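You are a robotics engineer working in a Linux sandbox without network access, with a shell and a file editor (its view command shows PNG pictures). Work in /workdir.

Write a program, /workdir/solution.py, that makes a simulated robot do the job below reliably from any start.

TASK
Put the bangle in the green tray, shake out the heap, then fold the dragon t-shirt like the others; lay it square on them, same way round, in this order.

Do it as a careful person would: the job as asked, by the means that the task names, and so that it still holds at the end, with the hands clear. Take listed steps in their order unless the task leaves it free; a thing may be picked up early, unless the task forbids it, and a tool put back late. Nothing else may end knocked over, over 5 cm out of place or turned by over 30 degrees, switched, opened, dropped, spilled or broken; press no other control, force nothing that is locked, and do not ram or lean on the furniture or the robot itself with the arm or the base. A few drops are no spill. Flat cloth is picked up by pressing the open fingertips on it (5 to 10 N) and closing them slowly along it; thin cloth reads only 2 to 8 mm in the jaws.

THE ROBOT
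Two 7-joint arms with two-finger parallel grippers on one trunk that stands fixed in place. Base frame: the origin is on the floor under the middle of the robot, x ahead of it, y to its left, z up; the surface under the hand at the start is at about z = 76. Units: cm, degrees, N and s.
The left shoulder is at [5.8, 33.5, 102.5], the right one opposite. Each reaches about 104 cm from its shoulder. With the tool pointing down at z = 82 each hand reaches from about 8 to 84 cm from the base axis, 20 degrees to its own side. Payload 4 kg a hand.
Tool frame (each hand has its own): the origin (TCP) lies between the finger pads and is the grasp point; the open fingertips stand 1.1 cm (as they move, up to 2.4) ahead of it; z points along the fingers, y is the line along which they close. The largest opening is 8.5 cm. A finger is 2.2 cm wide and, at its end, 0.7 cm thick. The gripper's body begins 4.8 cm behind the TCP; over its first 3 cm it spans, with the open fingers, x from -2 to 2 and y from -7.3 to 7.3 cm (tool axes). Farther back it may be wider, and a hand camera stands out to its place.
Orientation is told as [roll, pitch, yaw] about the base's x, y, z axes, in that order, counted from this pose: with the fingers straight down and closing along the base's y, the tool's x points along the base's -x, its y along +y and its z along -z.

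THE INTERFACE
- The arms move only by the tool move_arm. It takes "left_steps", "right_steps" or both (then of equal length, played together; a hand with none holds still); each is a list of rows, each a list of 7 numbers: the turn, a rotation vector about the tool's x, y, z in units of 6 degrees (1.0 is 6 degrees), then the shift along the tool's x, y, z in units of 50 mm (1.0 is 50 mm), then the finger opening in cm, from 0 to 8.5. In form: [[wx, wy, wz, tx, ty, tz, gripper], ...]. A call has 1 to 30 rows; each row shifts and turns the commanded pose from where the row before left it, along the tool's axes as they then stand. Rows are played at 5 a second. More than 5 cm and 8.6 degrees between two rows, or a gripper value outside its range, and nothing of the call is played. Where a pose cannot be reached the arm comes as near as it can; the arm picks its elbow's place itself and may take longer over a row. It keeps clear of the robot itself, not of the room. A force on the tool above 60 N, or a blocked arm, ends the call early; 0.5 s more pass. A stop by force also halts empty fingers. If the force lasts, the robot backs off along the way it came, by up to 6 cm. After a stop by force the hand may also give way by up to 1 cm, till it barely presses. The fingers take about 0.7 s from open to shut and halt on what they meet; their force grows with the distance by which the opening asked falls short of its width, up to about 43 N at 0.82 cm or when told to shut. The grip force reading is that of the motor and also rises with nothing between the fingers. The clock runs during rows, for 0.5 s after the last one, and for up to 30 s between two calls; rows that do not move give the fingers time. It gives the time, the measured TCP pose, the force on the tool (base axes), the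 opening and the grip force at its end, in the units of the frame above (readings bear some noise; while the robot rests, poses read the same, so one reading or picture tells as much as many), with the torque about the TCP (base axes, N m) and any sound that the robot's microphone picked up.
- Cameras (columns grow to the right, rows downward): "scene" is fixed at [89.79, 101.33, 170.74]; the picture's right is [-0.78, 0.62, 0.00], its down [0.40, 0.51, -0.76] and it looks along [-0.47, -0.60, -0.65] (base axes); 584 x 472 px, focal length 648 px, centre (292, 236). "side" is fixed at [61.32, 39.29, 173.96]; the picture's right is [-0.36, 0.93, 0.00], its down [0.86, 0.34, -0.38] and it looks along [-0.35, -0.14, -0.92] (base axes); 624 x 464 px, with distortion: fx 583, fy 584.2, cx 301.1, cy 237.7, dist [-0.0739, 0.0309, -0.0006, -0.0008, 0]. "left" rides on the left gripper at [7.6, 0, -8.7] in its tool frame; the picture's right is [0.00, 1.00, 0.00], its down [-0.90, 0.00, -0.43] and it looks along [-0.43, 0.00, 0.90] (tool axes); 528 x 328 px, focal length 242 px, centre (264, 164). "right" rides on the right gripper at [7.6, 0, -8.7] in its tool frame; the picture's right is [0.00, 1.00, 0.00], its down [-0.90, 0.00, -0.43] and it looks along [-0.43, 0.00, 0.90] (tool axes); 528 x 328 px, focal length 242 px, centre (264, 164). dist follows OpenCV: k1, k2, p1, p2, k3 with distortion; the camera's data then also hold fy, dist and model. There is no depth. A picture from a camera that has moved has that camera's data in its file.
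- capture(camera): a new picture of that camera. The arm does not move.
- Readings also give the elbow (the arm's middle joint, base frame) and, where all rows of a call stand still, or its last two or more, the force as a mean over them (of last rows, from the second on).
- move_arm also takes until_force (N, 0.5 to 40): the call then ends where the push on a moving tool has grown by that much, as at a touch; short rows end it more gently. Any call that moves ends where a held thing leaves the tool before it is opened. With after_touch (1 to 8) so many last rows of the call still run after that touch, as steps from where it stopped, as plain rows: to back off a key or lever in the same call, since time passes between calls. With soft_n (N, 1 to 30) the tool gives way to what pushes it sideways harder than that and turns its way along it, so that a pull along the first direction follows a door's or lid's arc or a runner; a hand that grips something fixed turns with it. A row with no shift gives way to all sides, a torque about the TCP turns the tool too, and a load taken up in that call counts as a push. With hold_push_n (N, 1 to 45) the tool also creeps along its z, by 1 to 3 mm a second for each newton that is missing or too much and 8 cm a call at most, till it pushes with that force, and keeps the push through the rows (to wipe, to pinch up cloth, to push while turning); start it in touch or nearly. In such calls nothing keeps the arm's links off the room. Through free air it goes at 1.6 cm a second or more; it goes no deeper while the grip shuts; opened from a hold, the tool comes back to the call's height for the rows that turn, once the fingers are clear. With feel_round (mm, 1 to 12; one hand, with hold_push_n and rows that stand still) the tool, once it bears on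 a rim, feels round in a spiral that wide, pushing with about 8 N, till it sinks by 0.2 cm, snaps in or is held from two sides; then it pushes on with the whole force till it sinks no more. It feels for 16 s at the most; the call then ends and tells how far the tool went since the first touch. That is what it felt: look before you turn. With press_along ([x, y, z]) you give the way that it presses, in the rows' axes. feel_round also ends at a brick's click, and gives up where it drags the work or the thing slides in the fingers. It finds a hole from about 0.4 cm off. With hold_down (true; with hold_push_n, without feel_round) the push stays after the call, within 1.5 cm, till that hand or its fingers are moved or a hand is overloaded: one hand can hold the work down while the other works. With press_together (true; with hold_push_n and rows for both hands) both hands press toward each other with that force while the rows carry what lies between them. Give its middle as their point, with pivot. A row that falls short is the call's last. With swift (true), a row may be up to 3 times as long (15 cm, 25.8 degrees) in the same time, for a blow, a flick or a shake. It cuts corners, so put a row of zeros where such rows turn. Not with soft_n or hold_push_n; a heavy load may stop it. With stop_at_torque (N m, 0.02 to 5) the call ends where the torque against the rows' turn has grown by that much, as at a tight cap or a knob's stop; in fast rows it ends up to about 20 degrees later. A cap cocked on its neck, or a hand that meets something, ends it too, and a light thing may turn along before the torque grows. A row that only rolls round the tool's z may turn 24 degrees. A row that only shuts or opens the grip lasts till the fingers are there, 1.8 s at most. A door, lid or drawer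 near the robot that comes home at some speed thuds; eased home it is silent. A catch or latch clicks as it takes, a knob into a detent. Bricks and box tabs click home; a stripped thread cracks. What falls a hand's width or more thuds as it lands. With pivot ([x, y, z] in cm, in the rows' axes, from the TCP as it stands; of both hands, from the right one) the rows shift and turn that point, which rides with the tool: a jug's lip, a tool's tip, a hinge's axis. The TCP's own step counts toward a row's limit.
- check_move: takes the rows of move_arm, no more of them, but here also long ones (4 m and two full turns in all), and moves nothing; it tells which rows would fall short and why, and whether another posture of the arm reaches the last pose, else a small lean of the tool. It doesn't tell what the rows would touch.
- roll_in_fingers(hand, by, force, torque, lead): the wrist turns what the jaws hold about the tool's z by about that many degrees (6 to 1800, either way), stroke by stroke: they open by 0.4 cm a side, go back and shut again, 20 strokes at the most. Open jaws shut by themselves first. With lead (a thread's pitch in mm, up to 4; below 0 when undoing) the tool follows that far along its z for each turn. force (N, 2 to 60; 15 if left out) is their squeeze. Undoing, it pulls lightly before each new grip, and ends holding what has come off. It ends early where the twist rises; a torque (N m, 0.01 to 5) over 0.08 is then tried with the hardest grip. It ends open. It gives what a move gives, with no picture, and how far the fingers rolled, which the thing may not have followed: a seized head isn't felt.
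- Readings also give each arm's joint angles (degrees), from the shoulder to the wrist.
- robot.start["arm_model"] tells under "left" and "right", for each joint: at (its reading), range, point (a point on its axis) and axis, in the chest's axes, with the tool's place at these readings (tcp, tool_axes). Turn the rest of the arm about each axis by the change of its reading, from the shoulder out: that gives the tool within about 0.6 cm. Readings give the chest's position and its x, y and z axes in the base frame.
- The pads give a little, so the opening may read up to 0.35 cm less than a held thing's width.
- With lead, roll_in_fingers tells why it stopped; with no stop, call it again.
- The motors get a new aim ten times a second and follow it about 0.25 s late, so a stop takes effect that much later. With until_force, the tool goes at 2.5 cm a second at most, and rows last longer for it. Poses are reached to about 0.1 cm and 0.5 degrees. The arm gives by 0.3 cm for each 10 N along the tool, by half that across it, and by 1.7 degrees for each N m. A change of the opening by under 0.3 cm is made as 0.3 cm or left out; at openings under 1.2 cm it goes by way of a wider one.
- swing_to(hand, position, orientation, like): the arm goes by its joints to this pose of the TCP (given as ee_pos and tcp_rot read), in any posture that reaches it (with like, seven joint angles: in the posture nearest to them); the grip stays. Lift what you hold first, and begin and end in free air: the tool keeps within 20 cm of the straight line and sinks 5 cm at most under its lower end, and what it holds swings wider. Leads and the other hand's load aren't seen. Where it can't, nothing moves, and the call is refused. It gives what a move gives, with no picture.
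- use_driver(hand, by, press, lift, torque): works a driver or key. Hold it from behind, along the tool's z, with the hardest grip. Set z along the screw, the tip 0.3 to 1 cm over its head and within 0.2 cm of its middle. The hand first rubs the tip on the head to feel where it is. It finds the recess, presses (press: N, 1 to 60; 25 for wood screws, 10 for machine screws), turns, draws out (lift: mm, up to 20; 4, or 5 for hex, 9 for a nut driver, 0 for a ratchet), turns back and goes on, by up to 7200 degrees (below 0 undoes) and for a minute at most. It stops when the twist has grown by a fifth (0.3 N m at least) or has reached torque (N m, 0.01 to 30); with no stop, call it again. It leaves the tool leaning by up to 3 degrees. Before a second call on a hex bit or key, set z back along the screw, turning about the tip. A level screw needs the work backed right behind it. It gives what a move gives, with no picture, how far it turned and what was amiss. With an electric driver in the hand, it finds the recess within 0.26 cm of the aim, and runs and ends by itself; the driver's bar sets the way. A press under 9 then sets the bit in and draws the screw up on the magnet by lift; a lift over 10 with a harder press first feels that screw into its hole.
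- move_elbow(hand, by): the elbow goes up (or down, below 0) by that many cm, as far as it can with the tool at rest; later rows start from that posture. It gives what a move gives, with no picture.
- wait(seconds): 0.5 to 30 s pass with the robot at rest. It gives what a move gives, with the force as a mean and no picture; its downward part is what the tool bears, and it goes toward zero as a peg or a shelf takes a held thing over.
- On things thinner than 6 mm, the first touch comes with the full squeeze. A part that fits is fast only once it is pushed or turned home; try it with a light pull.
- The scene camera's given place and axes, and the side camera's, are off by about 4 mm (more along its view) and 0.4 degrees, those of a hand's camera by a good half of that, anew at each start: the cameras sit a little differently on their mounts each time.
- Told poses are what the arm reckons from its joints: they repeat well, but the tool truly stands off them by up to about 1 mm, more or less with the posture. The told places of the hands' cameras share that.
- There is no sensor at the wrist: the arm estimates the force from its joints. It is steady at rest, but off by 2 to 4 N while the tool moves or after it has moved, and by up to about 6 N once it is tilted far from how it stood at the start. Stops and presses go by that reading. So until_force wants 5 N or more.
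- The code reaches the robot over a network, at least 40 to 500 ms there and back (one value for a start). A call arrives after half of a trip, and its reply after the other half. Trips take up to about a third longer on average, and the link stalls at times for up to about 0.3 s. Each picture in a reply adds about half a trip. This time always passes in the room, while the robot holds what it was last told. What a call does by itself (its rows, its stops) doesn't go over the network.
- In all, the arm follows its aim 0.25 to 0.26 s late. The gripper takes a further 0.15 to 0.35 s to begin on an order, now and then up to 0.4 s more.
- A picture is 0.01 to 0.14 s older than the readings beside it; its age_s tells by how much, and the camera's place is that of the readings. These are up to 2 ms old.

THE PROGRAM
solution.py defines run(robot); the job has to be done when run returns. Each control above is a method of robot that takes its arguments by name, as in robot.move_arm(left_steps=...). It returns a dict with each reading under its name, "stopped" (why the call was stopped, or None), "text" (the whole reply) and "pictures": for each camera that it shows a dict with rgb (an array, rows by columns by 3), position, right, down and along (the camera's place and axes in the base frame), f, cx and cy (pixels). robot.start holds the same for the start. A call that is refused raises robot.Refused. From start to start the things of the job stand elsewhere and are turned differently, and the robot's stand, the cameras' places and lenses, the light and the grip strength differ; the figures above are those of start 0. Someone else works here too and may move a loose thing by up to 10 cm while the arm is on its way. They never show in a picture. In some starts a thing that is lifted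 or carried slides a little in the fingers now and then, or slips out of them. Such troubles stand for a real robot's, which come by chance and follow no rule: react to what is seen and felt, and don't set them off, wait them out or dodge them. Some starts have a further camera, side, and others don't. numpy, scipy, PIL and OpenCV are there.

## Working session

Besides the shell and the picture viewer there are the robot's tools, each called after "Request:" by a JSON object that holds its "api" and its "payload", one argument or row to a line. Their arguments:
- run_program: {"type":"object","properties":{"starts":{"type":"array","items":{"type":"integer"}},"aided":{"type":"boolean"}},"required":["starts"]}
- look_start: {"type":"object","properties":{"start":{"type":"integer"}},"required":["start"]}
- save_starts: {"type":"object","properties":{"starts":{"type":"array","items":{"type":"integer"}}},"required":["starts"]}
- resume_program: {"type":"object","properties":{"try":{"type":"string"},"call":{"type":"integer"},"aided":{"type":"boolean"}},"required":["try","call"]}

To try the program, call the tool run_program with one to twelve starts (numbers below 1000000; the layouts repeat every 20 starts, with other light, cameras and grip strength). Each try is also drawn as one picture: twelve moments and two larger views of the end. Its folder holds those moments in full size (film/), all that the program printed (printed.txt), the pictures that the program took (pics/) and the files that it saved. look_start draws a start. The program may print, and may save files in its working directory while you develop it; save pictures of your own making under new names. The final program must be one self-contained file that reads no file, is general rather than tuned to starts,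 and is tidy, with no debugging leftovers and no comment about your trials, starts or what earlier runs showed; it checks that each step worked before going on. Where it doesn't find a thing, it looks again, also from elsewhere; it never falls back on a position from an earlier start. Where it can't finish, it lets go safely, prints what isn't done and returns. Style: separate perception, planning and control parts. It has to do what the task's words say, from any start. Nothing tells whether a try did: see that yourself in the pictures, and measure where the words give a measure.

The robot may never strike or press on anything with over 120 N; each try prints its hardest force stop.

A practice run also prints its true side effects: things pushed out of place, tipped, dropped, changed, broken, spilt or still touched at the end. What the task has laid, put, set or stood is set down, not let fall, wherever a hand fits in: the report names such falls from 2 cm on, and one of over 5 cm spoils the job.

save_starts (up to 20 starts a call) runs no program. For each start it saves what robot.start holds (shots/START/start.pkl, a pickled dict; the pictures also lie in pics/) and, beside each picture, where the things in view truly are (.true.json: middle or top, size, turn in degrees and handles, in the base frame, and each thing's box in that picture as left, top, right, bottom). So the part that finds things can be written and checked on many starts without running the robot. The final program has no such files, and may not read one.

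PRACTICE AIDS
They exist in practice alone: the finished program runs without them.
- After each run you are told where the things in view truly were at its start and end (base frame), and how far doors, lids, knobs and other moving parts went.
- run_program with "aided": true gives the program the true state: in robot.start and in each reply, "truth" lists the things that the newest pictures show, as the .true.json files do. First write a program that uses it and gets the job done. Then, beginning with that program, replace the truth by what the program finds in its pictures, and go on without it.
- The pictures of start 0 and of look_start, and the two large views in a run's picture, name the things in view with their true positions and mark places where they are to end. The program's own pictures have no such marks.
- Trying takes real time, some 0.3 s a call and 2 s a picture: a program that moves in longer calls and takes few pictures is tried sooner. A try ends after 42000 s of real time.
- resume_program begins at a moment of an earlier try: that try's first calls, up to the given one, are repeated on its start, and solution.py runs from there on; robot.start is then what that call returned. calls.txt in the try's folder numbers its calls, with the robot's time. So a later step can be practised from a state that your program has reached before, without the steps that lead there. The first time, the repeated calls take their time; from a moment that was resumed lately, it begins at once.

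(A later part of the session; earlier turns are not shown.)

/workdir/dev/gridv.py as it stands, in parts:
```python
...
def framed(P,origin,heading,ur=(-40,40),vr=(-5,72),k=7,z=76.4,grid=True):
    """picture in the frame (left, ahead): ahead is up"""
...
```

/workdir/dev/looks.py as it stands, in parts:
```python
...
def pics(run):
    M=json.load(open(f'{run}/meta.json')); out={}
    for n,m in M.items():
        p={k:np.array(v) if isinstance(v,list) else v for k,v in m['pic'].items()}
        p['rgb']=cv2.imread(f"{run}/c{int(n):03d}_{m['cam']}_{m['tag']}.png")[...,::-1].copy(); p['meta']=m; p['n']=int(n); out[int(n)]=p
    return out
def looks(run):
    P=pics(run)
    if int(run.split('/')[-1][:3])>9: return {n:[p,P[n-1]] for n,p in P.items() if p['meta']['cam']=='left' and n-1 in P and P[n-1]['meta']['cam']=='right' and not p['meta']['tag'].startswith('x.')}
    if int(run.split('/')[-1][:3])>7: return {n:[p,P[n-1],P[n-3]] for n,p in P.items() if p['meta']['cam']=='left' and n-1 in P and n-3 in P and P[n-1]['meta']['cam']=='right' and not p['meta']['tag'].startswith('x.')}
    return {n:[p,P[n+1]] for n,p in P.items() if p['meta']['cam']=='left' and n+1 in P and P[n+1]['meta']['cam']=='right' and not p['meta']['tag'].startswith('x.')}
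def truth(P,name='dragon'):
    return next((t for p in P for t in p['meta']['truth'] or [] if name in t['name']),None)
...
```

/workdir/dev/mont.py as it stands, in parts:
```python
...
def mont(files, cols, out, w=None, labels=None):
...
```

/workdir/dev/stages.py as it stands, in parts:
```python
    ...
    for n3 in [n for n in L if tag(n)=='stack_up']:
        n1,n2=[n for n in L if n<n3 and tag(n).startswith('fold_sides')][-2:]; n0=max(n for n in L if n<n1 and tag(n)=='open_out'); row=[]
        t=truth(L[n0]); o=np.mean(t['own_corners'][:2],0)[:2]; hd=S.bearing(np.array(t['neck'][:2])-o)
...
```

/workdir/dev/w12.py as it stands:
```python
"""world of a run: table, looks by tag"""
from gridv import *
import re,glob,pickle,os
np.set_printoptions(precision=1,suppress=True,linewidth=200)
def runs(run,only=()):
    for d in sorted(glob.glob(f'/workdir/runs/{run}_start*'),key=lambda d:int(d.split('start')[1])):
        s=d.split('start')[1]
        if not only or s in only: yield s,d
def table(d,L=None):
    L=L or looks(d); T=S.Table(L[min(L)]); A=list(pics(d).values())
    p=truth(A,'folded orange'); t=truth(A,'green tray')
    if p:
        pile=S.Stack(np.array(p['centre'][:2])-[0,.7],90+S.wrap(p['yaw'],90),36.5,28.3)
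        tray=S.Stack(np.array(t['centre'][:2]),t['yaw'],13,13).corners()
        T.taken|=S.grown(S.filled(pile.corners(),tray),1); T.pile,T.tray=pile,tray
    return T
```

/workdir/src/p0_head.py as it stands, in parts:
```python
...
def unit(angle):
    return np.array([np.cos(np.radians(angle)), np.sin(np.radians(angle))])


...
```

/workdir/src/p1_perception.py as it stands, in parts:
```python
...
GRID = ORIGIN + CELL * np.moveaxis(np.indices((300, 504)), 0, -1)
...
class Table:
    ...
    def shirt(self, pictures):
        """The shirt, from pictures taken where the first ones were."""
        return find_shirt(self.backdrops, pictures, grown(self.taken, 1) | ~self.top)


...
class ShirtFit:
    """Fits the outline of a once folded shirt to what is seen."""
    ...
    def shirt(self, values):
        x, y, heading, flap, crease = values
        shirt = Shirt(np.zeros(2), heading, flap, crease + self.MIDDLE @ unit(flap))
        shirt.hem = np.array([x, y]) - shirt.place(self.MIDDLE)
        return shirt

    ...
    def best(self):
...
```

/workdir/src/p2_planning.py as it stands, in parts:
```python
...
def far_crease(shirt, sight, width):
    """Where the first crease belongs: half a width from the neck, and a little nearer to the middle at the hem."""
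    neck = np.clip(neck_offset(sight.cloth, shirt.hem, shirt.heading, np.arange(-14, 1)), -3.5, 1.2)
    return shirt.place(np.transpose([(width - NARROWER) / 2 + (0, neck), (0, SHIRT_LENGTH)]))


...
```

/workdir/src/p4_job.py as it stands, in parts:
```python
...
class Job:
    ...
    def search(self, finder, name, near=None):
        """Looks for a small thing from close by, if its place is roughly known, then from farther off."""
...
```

View /workdir/tmp/m.png

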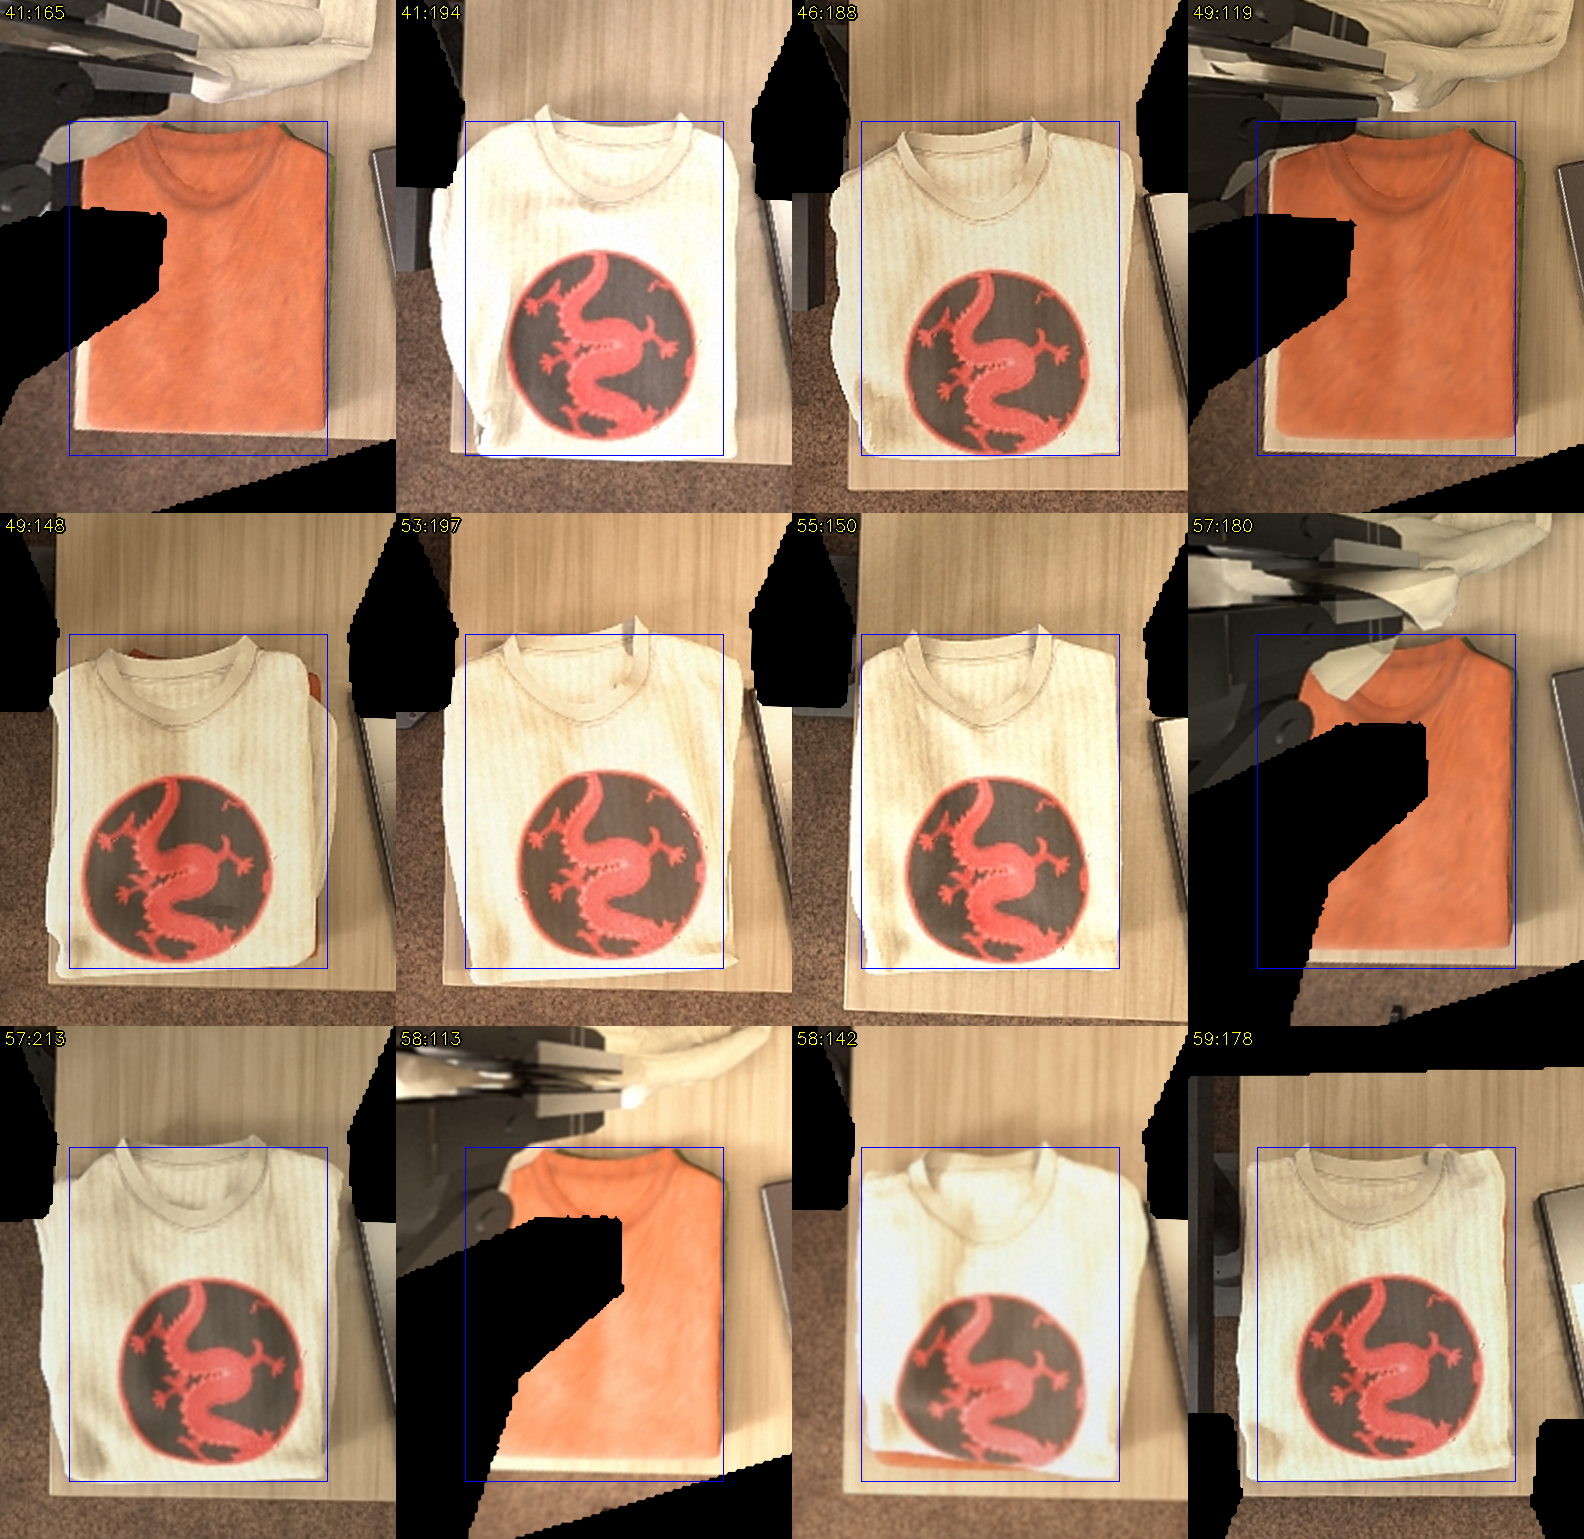

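```bash
cd /workdir/dev; cat gridv.py; cat > t_prof.py <<'E'
"""t_prof.py RUN starts : edges of far fold and strip along the shirt, with a picture"""
from w12 import *
ims=[];lab=[]
for s,d in runs(sys.argv[1],sys.argv[2:]):
    L=looks(d); T=table(d,L); tag=lambda n:L[n][0]['meta']['tag']
    F=[n for n in L if tag(n).startswith('fold_sides')]
    for n1,n2 in zip(F,F[1:]):
        if any(n1<n<n2 for n in L): continue
        n0=max(n for n in L if n<n1)
        if tag(n0)!='open_out': continue
        g=[T.shirt(L[n]) for n in (n0,n1,n2)]; sh=S.ShirtFit(g[0]).best(); first=S.far_crease(sh,g[0],27.7)
        loc=lambda p:(np.asarray(p)[...,:2]-sh.hem)@np.array([S.unit(sh.heading+90),S.unit(sh.heading)]).T
        V=[3,12,22,32,42,50,56,60]
        def edges(m):
            q=loc(S.GRID[m]); return np.array([[q[np.abs(q[:,1]-v)<.5,0].max(),q[np.abs(q[:,1]-v)<.5,0].min()] for v in V]).T
        e=[edges(x.cloth) for x in g]
        print(s,n0,'aim',loc(first)[:,0],'neck',*[np.round(loc(truth(L[n])['neck'])[0],1) for n in (n0,n1,n2)],'\n   far1',e[1][0],'far2',e[2][0],'\n   near0',e[1][1],'width',e[2][0]-e[2][1]+.33)
        ims.append(np.hstack([framed(L[n],sh.hem,sh.heading,ur,(-4,70),6.5,grid=True)[0] for n,ur in((n0,(-37,30)),(n1,(-35,19)),(n2,(-20,19)))])); lab.append(s)
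mont(ims,2,'/workdir/tmp/m.png',ims[0].shape[1],lab)
E
python3 t_prof.py 015; python3 t_prof.py 015 53 57 58 49 >/dev/null
```

```text
from looks import *
def framed(P,origin,heading,ur=(-40,40),vr=(-5,72),k=7,z=76.4,grid=True):
    """picture in the frame (left, ahead): ahead is up"""
    u=np.arange(ur[1],ur[0],-1/k); v=np.arange(vr[1],vr[0],-1/k); W=S.Shirt(np.array(origin,float),heading).place(np.stack(np.meshgrid(u,v),-1))
    acc=0;ws=1e-30
    for p in P:
        r=np.dstack([W,np.full(W.shape[:2],z)])-p['position']; a=r@p['along']; px=[(p[c]+p['f']*(r@p[x])/a).astype(np.float32) for c,x in(('cx','right'),('cy','down'))]
        w=S.lookup(S.TopView(p,z).seen*1.0,W)**8/(400+S.norm(W-p['position'][:2])**2)**8
        acc=acc+w[...,None]*cv2.remap(p['rgb'],*px,cv2.INTER_CUBIC); ws=ws+w[...,None]
    im=np.ascontiguousarray((acc/ws).clip(0,255).astype(np.uint8)[...,::-1]); to=lambda q:np.round((np.array([ur[1],vr[1]])-np.array(q))*k).astype(np.int32)
    if grid:
        for a in range(-60,61,5):
            for b in range(-60,81,5): cv2.circle(im,tuple(map(int,to((a,b)))),2 if a%10==0 and b%10==0 else 1,(255,0,0) if a and b else (0,0,255),-1)
    return im,to
if __name__=='__main__':
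    ims=[]
    for s,n in((5,81),(2,105),(5,121),(2,87),(5,103),(12,115)):
        P=looks(f'/workdir/runs/007_start{s}')[n]; t=truth(P); c=np.array(t['own_corners'])[:,:2]; o=c[:2].mean(0); nk=np.array(t['neck'][:2])
        if len(ims)>2: hd=S.box_round(S.filled(np.array([c[1],c[2],c[2]+.01])),0).heading if 0 else {2:-113.5,5:-110,12:-85.5}[s]; o=nk-62*S.unit(hd)
        else: hd=S.bearing(nk-o)
        im,to=framed(P,o,hd); cv2.polylines(im,[to(S.OUTLINE)],True,(0,150,0),1); ims.append(im)
    mont(ims,3,'/workdir/tmp/m.png')
41 123 aim [12.  12.3] neck -0.9 -0.8 -1.5 
   far1 [13.8 13.7 13.5 13.5 13.3 13.2 13.1 12.7] far2 [12.2 13.  13.1 13.4 12.9 12.6 12.3 11.6] 
   near0 [-22.5 -23.6 -23.7 -23.4 -23.7 -24.4 -24.3 -19.7] width [22.8 25.1 26.  27.4 27.6 26.7 27.3 26.7]
45 90 aim [12.  13.8] neck -0.5 0.6 -0.8 
   far1 [12.  12.5 13.2 14.2 14.5 14.8 15.  15.1] far2 [10.9 11.7 12.5 13.5 13.9 13.7 13.9 13.8] 
   near0 [-23.7 -23.4 -23.4 -22.9 -23.2 -23.9 -23.2 -22.6] width [25.3 25.8 26.8 27.9 28.2 28.  28.  27.9]
46 113 aim [12.  13.8] neck 0.3 0.7 -0.2 
   far1 [12.1 12.7 13.1 13.4 13.7 14.1 14.3 14.6] far2 [10.7 11.5 12.1 12.3 12.8 13.1 13.2 13.4] 
   near0 [-23.4 -23.1 -23.1 -22.8 -23.1 -23.6 -23.3 -22.4] width [23.1 24.3 25.7 26.1 26.8 27.  27.2 25.5]
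49 77 aim [12.  13.8] neck 0.2 1.0 0.1 
   far1 [11.4 12.4 13.  14.  14.1 14.  14.3 14.3] far2 [10.3 11.6 12.6 13.5 13.6 13.2 13.  13.2] 
   near0 [-21.  -24.9 -24.1 -22.8 -23.8 -23.8 -23.6 -23.4] width [22.6 24.3 26.4 28.8 28.9 27.1 26.7 26.9]
53 129 aim [12.  13.1] neck -1.4 -1.1 -1.8 
   far1 [11.8 12.6 13.6 14.4 14.1 14.3 13.9 13. ] far2 [10.5 11.6 12.9 13.7 13.4 13.6 13.2 12.6] 
   near0 [-23.  -22.8 -22.8 -21.1 -31.7 -32.5 -25.9 -19.8] width [24.1 26.1 27.4 27.8 26.4 27.1 26.8 25.7]
55 79 aim [12.  13.8] neck -0.2 0.0 -0.9 
   far1 [12.6 13.2 13.8 13.9 14.5 14.7 14.7 14.7] far2 [11.9 12.6 13.5 13.5 14.  14.1 14.  14. ] 
   near0 [-23.3 -23.5 -23.7 -23.4 -23.2 -24.2 -23.9 -20. ] width [25.1 26.4 27.9 28.2 28.4 28.4 28.2 27.9]
57 145 aim [12. 12.] neck -1.5 -1.1 -1.2 
   far1 [13.6 13.6 13.8 13.7 13.2 12.5 11.9 11.1] far2 [12.6 12.9 13.1 13.  12.9 12.2 11.6 11.1] 
   near0 [-22.4 -22.8 -23.  -23.4 -30.9 -30.5 -27.1 -22.9] width [23.  24.4 25.4 26.4 26.  26.  26.  25.7]
58 79 aim [12.  13.3] neck -1.5 -1.3 -1.9 
   far1 [13.2 14.1 14.5 14.6 14.  14.  13.8 13.4] far2 [12.1 13.1 13.8 14.2 14.  14.  13.4 13.1] 
   near0 [-23.  -23.5 -23.1 -23.  -29.9 -31.9 -26.4 -20.7] width [23.7 25.2 26.1 26.8 26.8 27.2 26.5 26.5]
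59 106 aim [12.  11.1] neck -1.9 -1.5 -2.1 
   far1 [10.6 11.7 12.2 12.5 12.5 12.6 12.3 12.2] far2 [ 9.9 11.1 11.8 12.1 11.9 11.9 11.5 11.2] 
   near0 [-24.1 -23.9 -23.8 -23.4 -22.7 -22.7 -23.4 -22.4] width [23.3 25.4 27.8 28.8 28.5 27.8 27.7 27.1]
```

View /workdir/tmp/m.png

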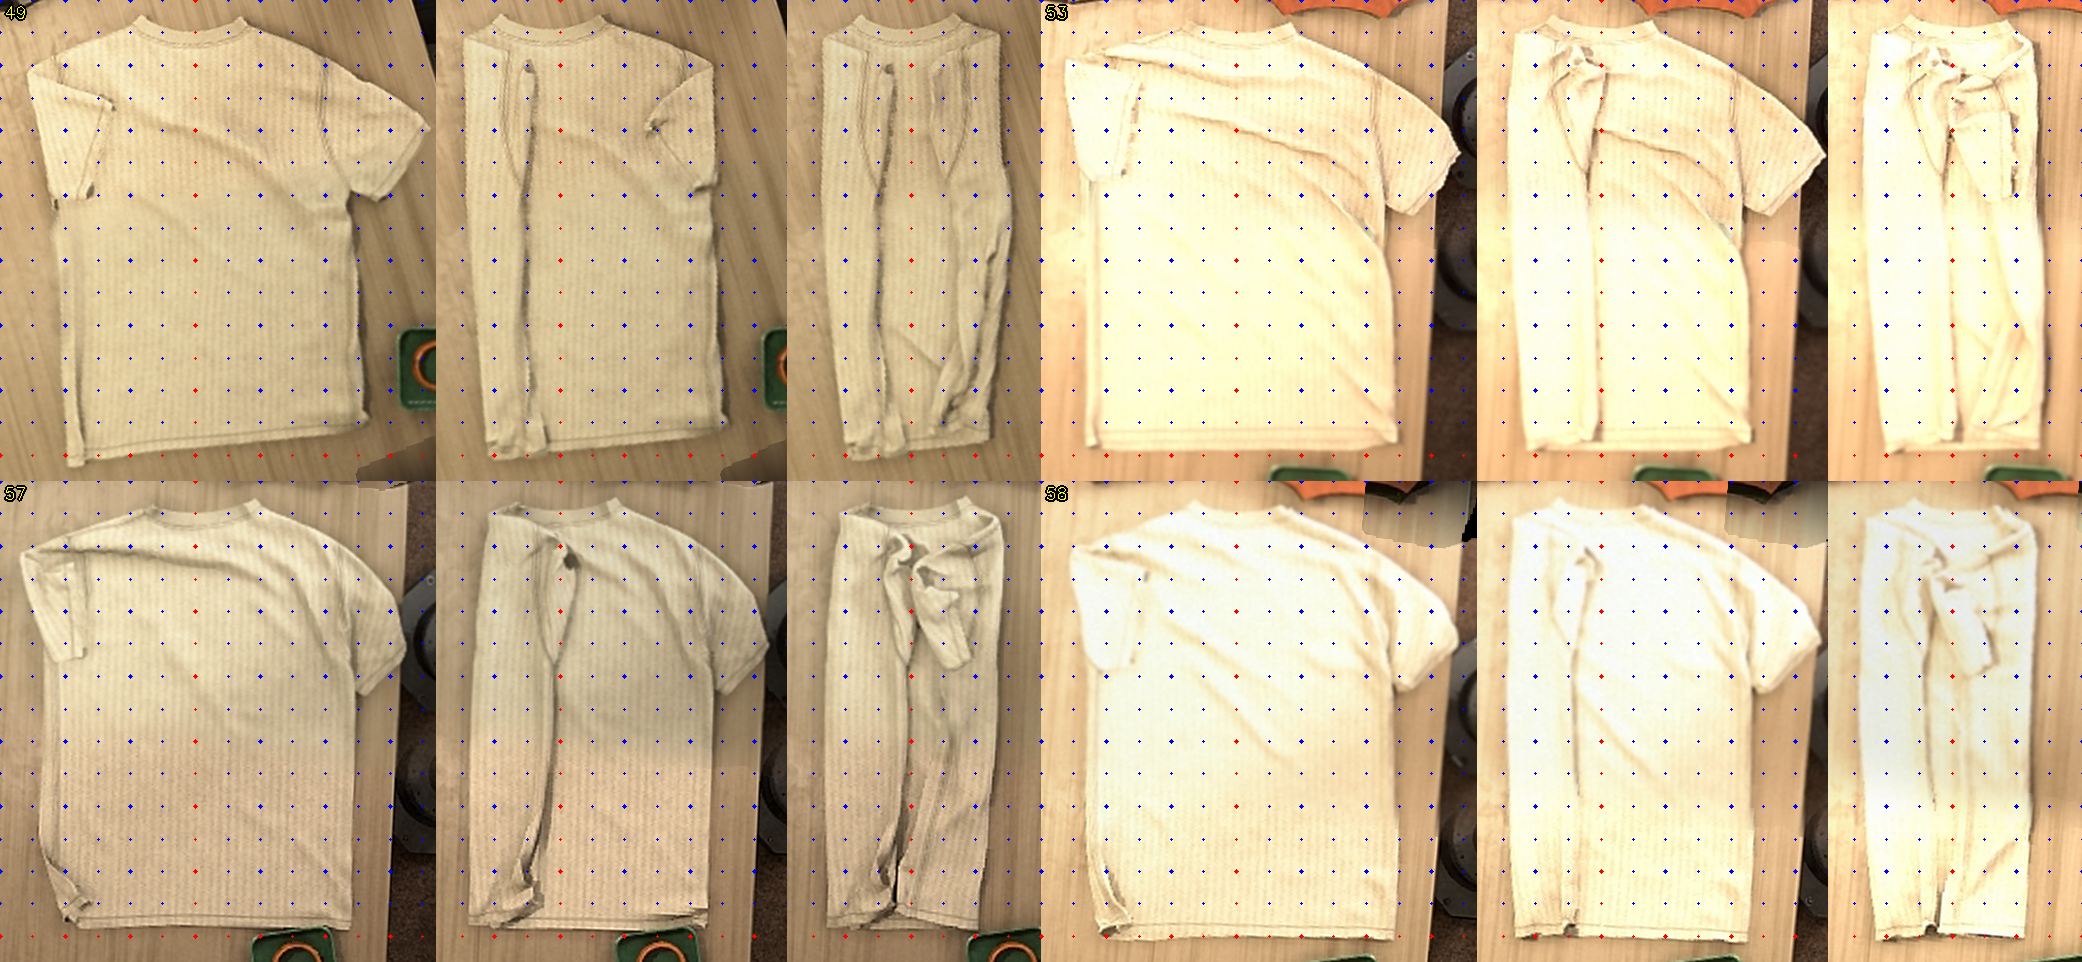

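```bash
cd /workdir/dev; cat > xs.py <<'E'
"""xs.py RUN CAM PATTERN COLS starts : extra pictures, scene ones cropped round the shirt"""
from w12 import *
ims=[];lab=[]; R=int(os.environ.get('R',85)); W=int(os.environ.get('W',330))
for s,d in runs(sys.argv[1],sys.argv[5:]):
    for n,p in pics(d).items():
        m=p['meta']
        if m['cam'] in sys.argv[2] and re.search(sys.argv[3],m['tag']):
            im=p['rgb'][...,::-1]
            if m['cam']=='scene':
                t=truth([p]); r=np.array(t['centre'])-p['position']; a=r@p['along']; x,y=[int(p[c]+p['f']*(r@p[k])/a) for c,k in(('cx','right'),('cy','down'))]
                im=np.pad(im,((R,R),(R,R),(0,0)))[y:y+2*R,x:x+2*R]
            ims.append(cv2.resize(im,(W,W*im.shape[0]//im.shape[1]),interpolation=cv2.INTER_CUBIC)); lab.append(f"{s}:{n}")
mont(ims,int(sys.argv[4]),'/workdir/tmp/m.png',W,lab)
E
python3 xs.py 015 scene 'fold_across|lay_on' 6 55 58 45 59 49
```

```text
Traceback (most recent call last):
  File "/workdir/dev/xs.py", line 12, in <module>
    ims.append(cv2.resize(im,(W,W*im.shape[0]//im.shape[1]),interpolation=cv2.INTER_CUBIC)); lab.append(f"{s}:{n}")
                                ~~~~~~~~~~~~~^^~~~~~~~~~~~
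ZeroDivisionError: integer division or modulo by zero
```

View /workdir/tmp/m.png

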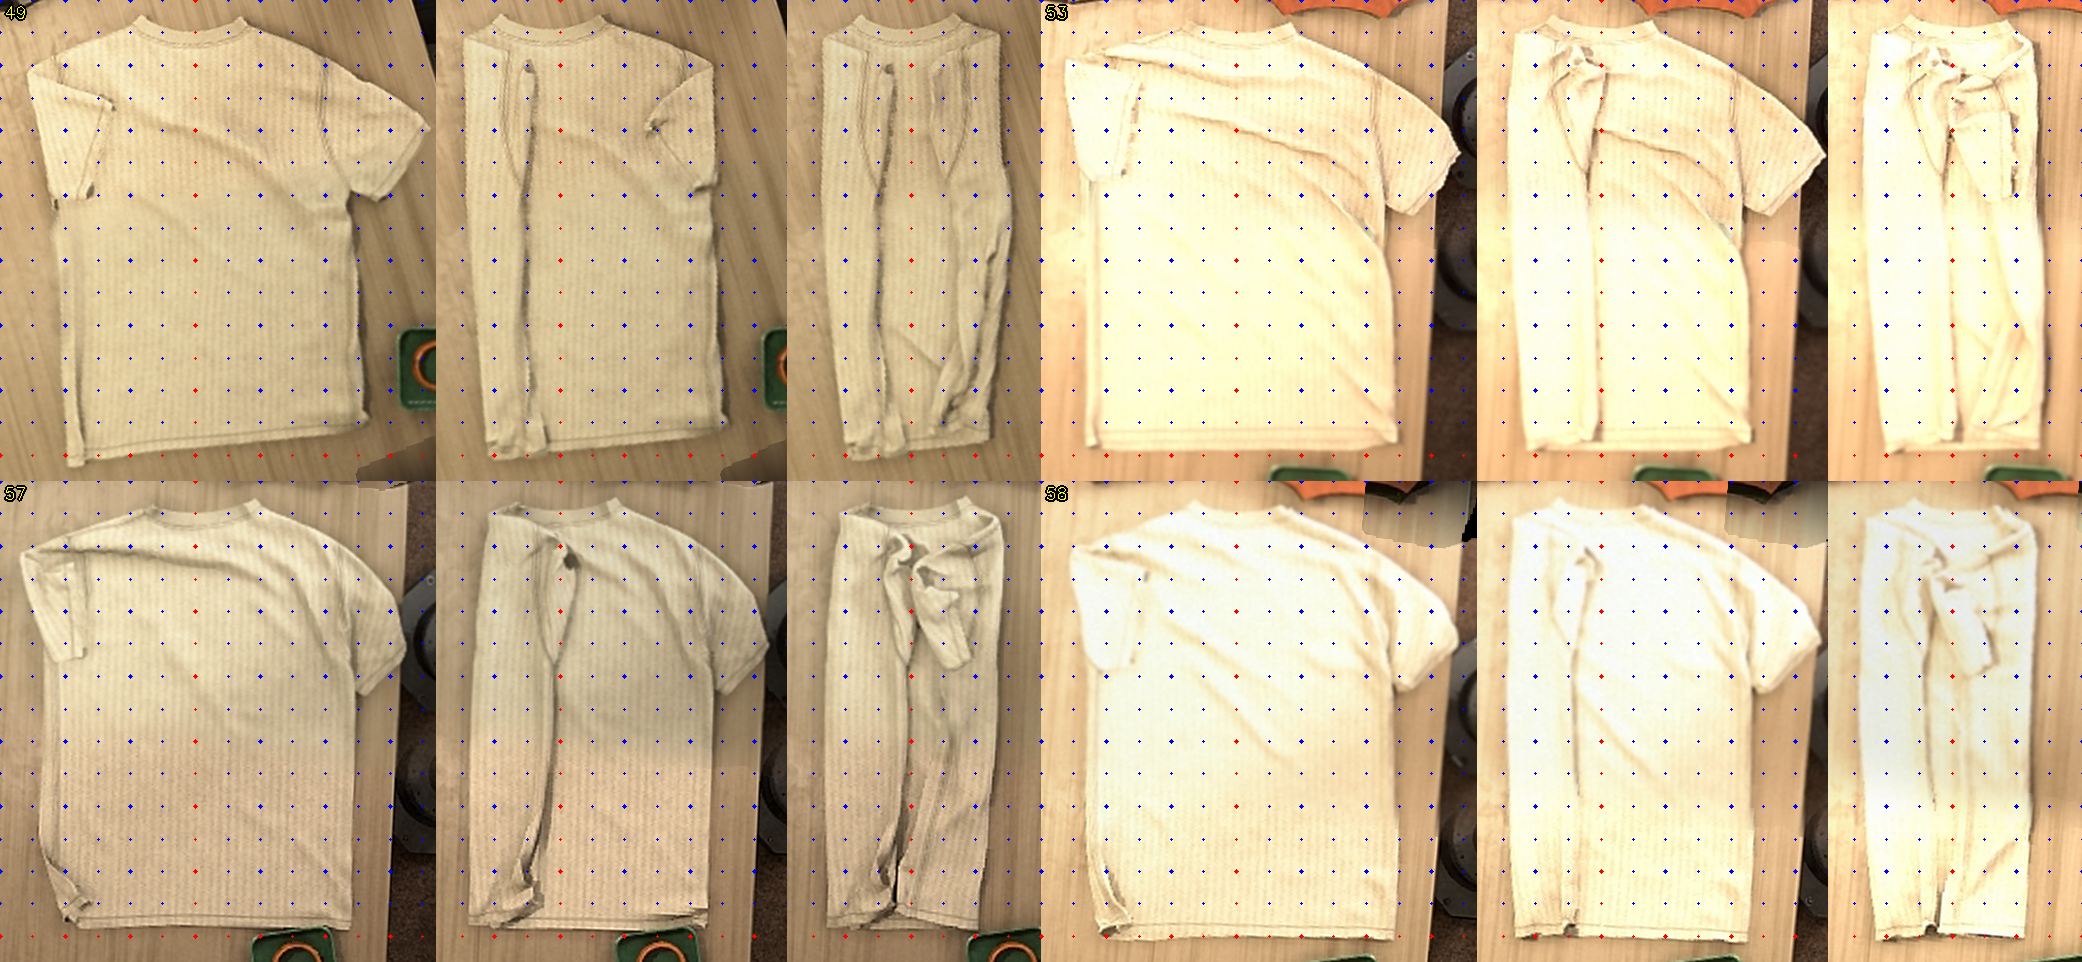

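```bash
cd /workdir/dev; sed -i 's/im=np.pad(im,((R,R),(R,R),(0,0)))\[y:y+2\*R,x:x+2\*R\]/x=np.clip(x,R,im.shape[1]-R); y=np.clip(y,R,im.shape[0]-R); im=im[y-R:y+R,x-R:x+R]/' xs.py; R=100 python3 xs.py 015 scene 'fold_across|lay_on' 6 55 58 45 59 49 && echo ok
```

```text
ok
```

View /workdir/tmp/m.png

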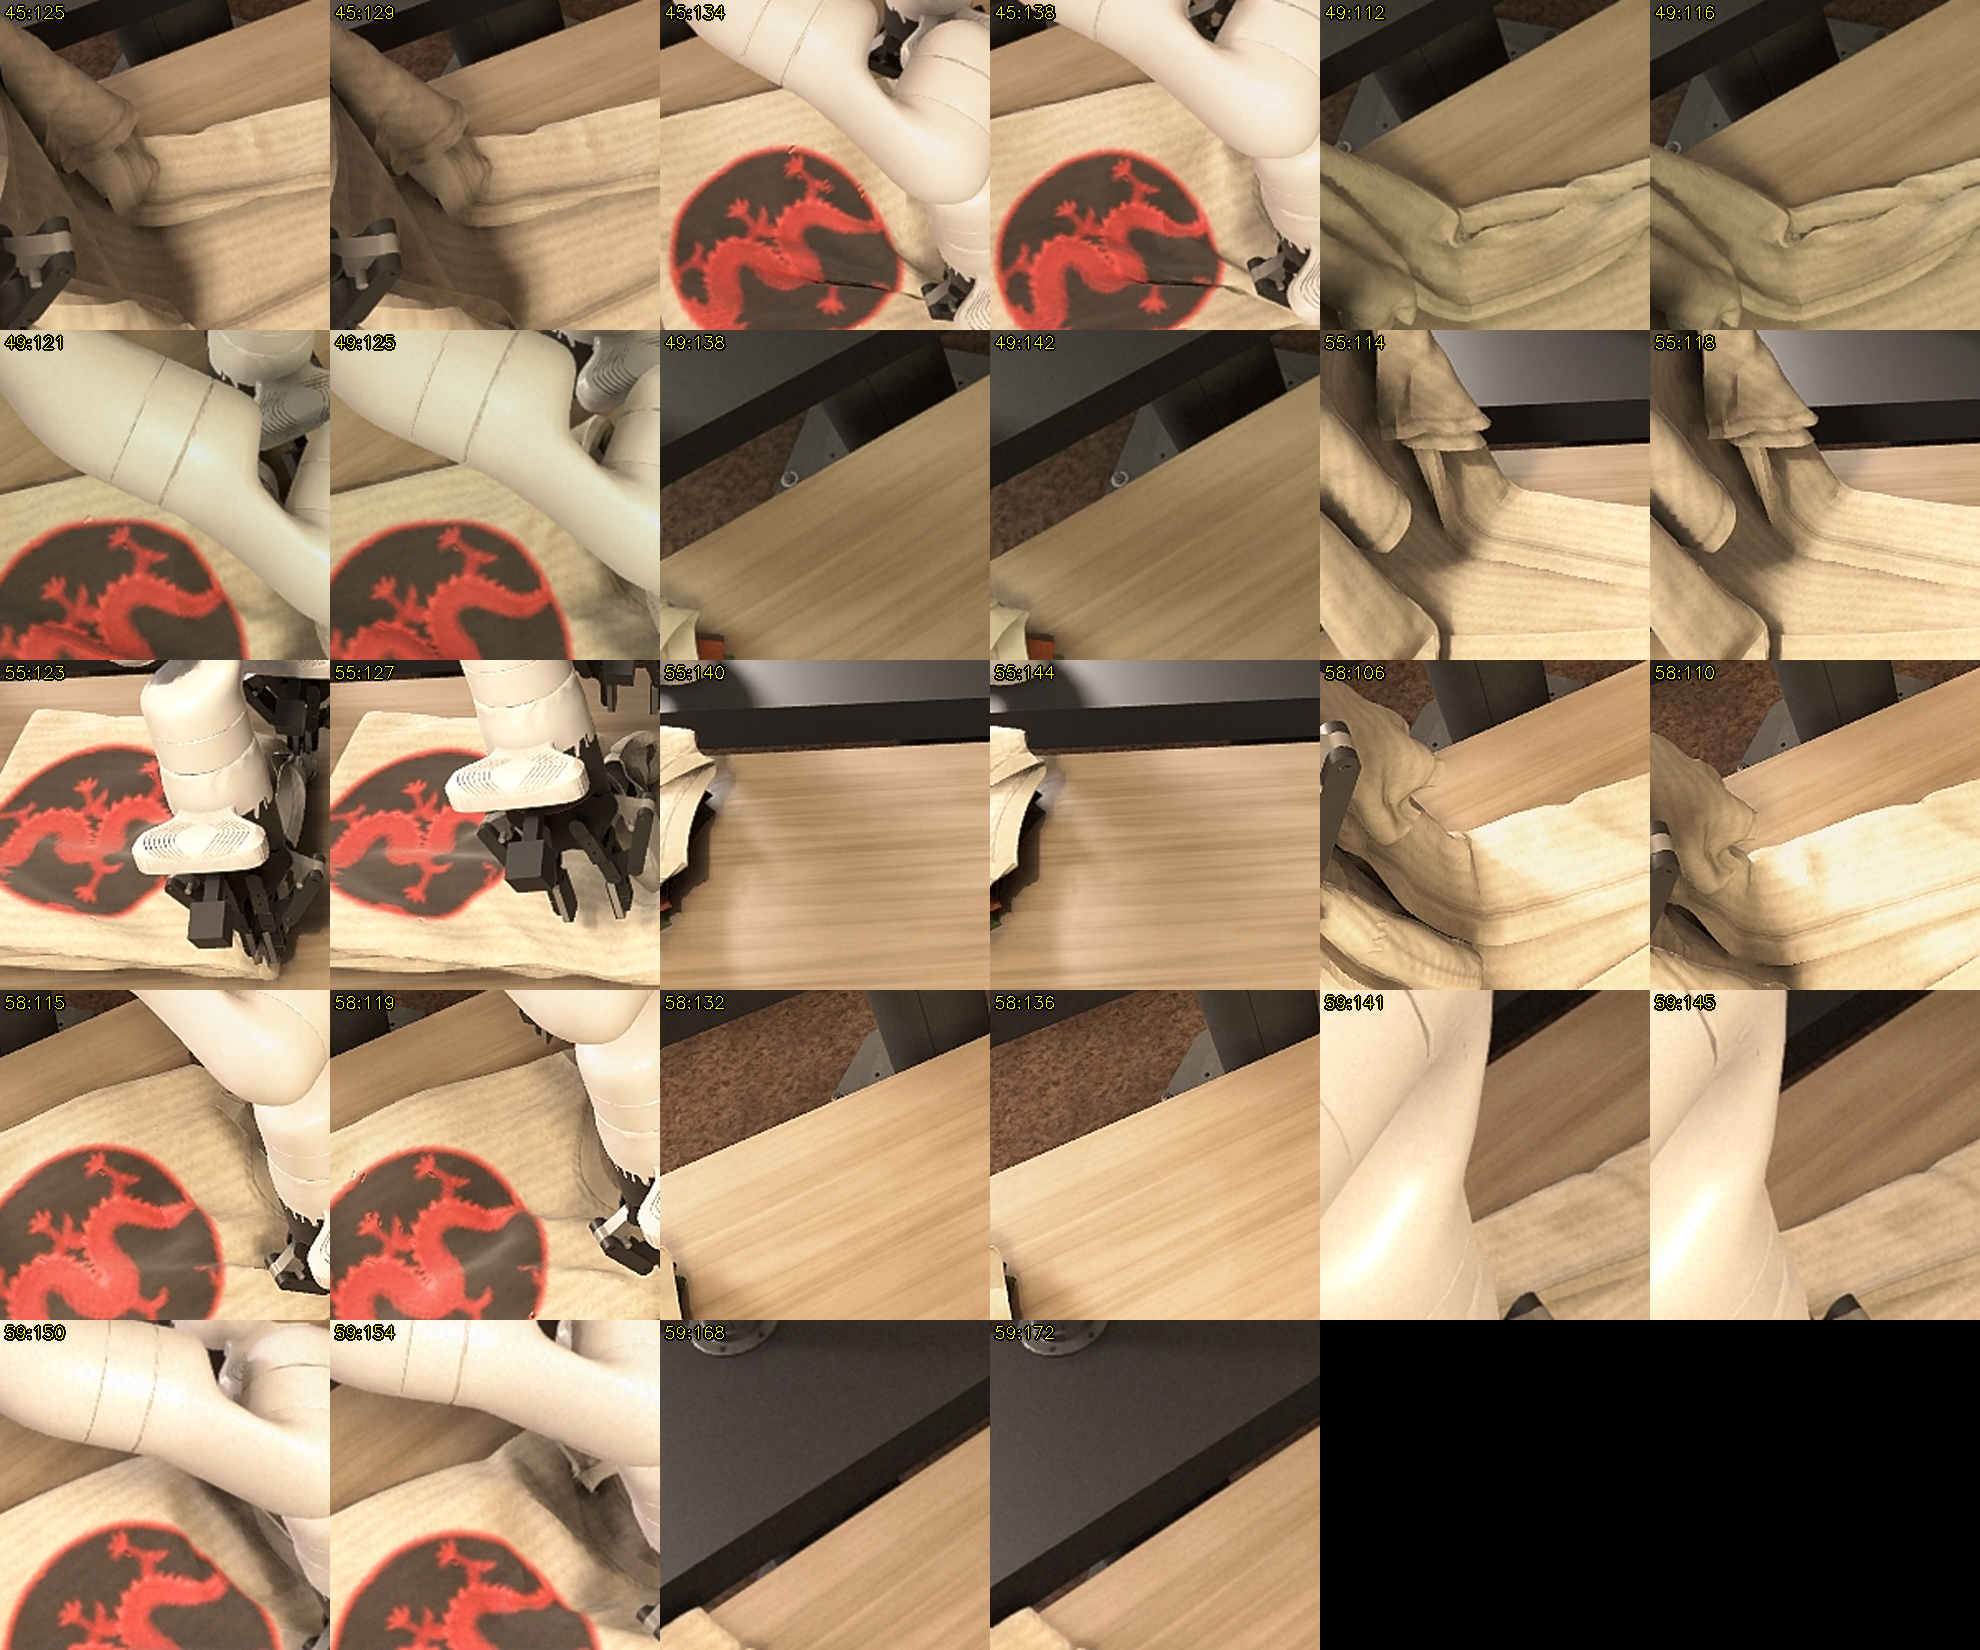

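```bash
cd /workdir/dev; python3 - <<'E'
from w12 import *
ims=[];lab=[]
for s,ns in (('55',(114,118,123,127,140,144)),('58',(106,110,115,119,132,136)),('45',(129,134,138)),('49',(116,125,142))):
    A=pics(f'/workdir/runs/015_start{s}')
    for n in ns:
        im=A[n]['rgb'][...,::-1]; print(im.shape,end=''); ims.append(cv2.resize(im,(640,640*im.shape[0]//im.shape[1]),interpolation=cv2.INTER_AREA)); lab.append(f'{s}:{n}')
mont([ims[i] for i in (1,3,5,7,9,11,12,13,14,15,16,17)],3,'/workdir/tmp/m.png',640,[lab[i] for i in (1,3,5,7,9,11,12,13,14,15,16,17)])
E
```

```text
(472, 584, 3)(472, 584, 3)(472, 584, 3)(472, 584, 3)(472, 584, 3)(472, 584, 3)(472, 584, 3)(472, 584, 3)(472, 584, 3)(472, 584, 3)(472, 584, 3)(472, 584, 3)(472, 584, 3)(472, 584, 3)(472, 584, 3)(472, 584, 3)(472, 584, 3)(472, 584, 3)
```

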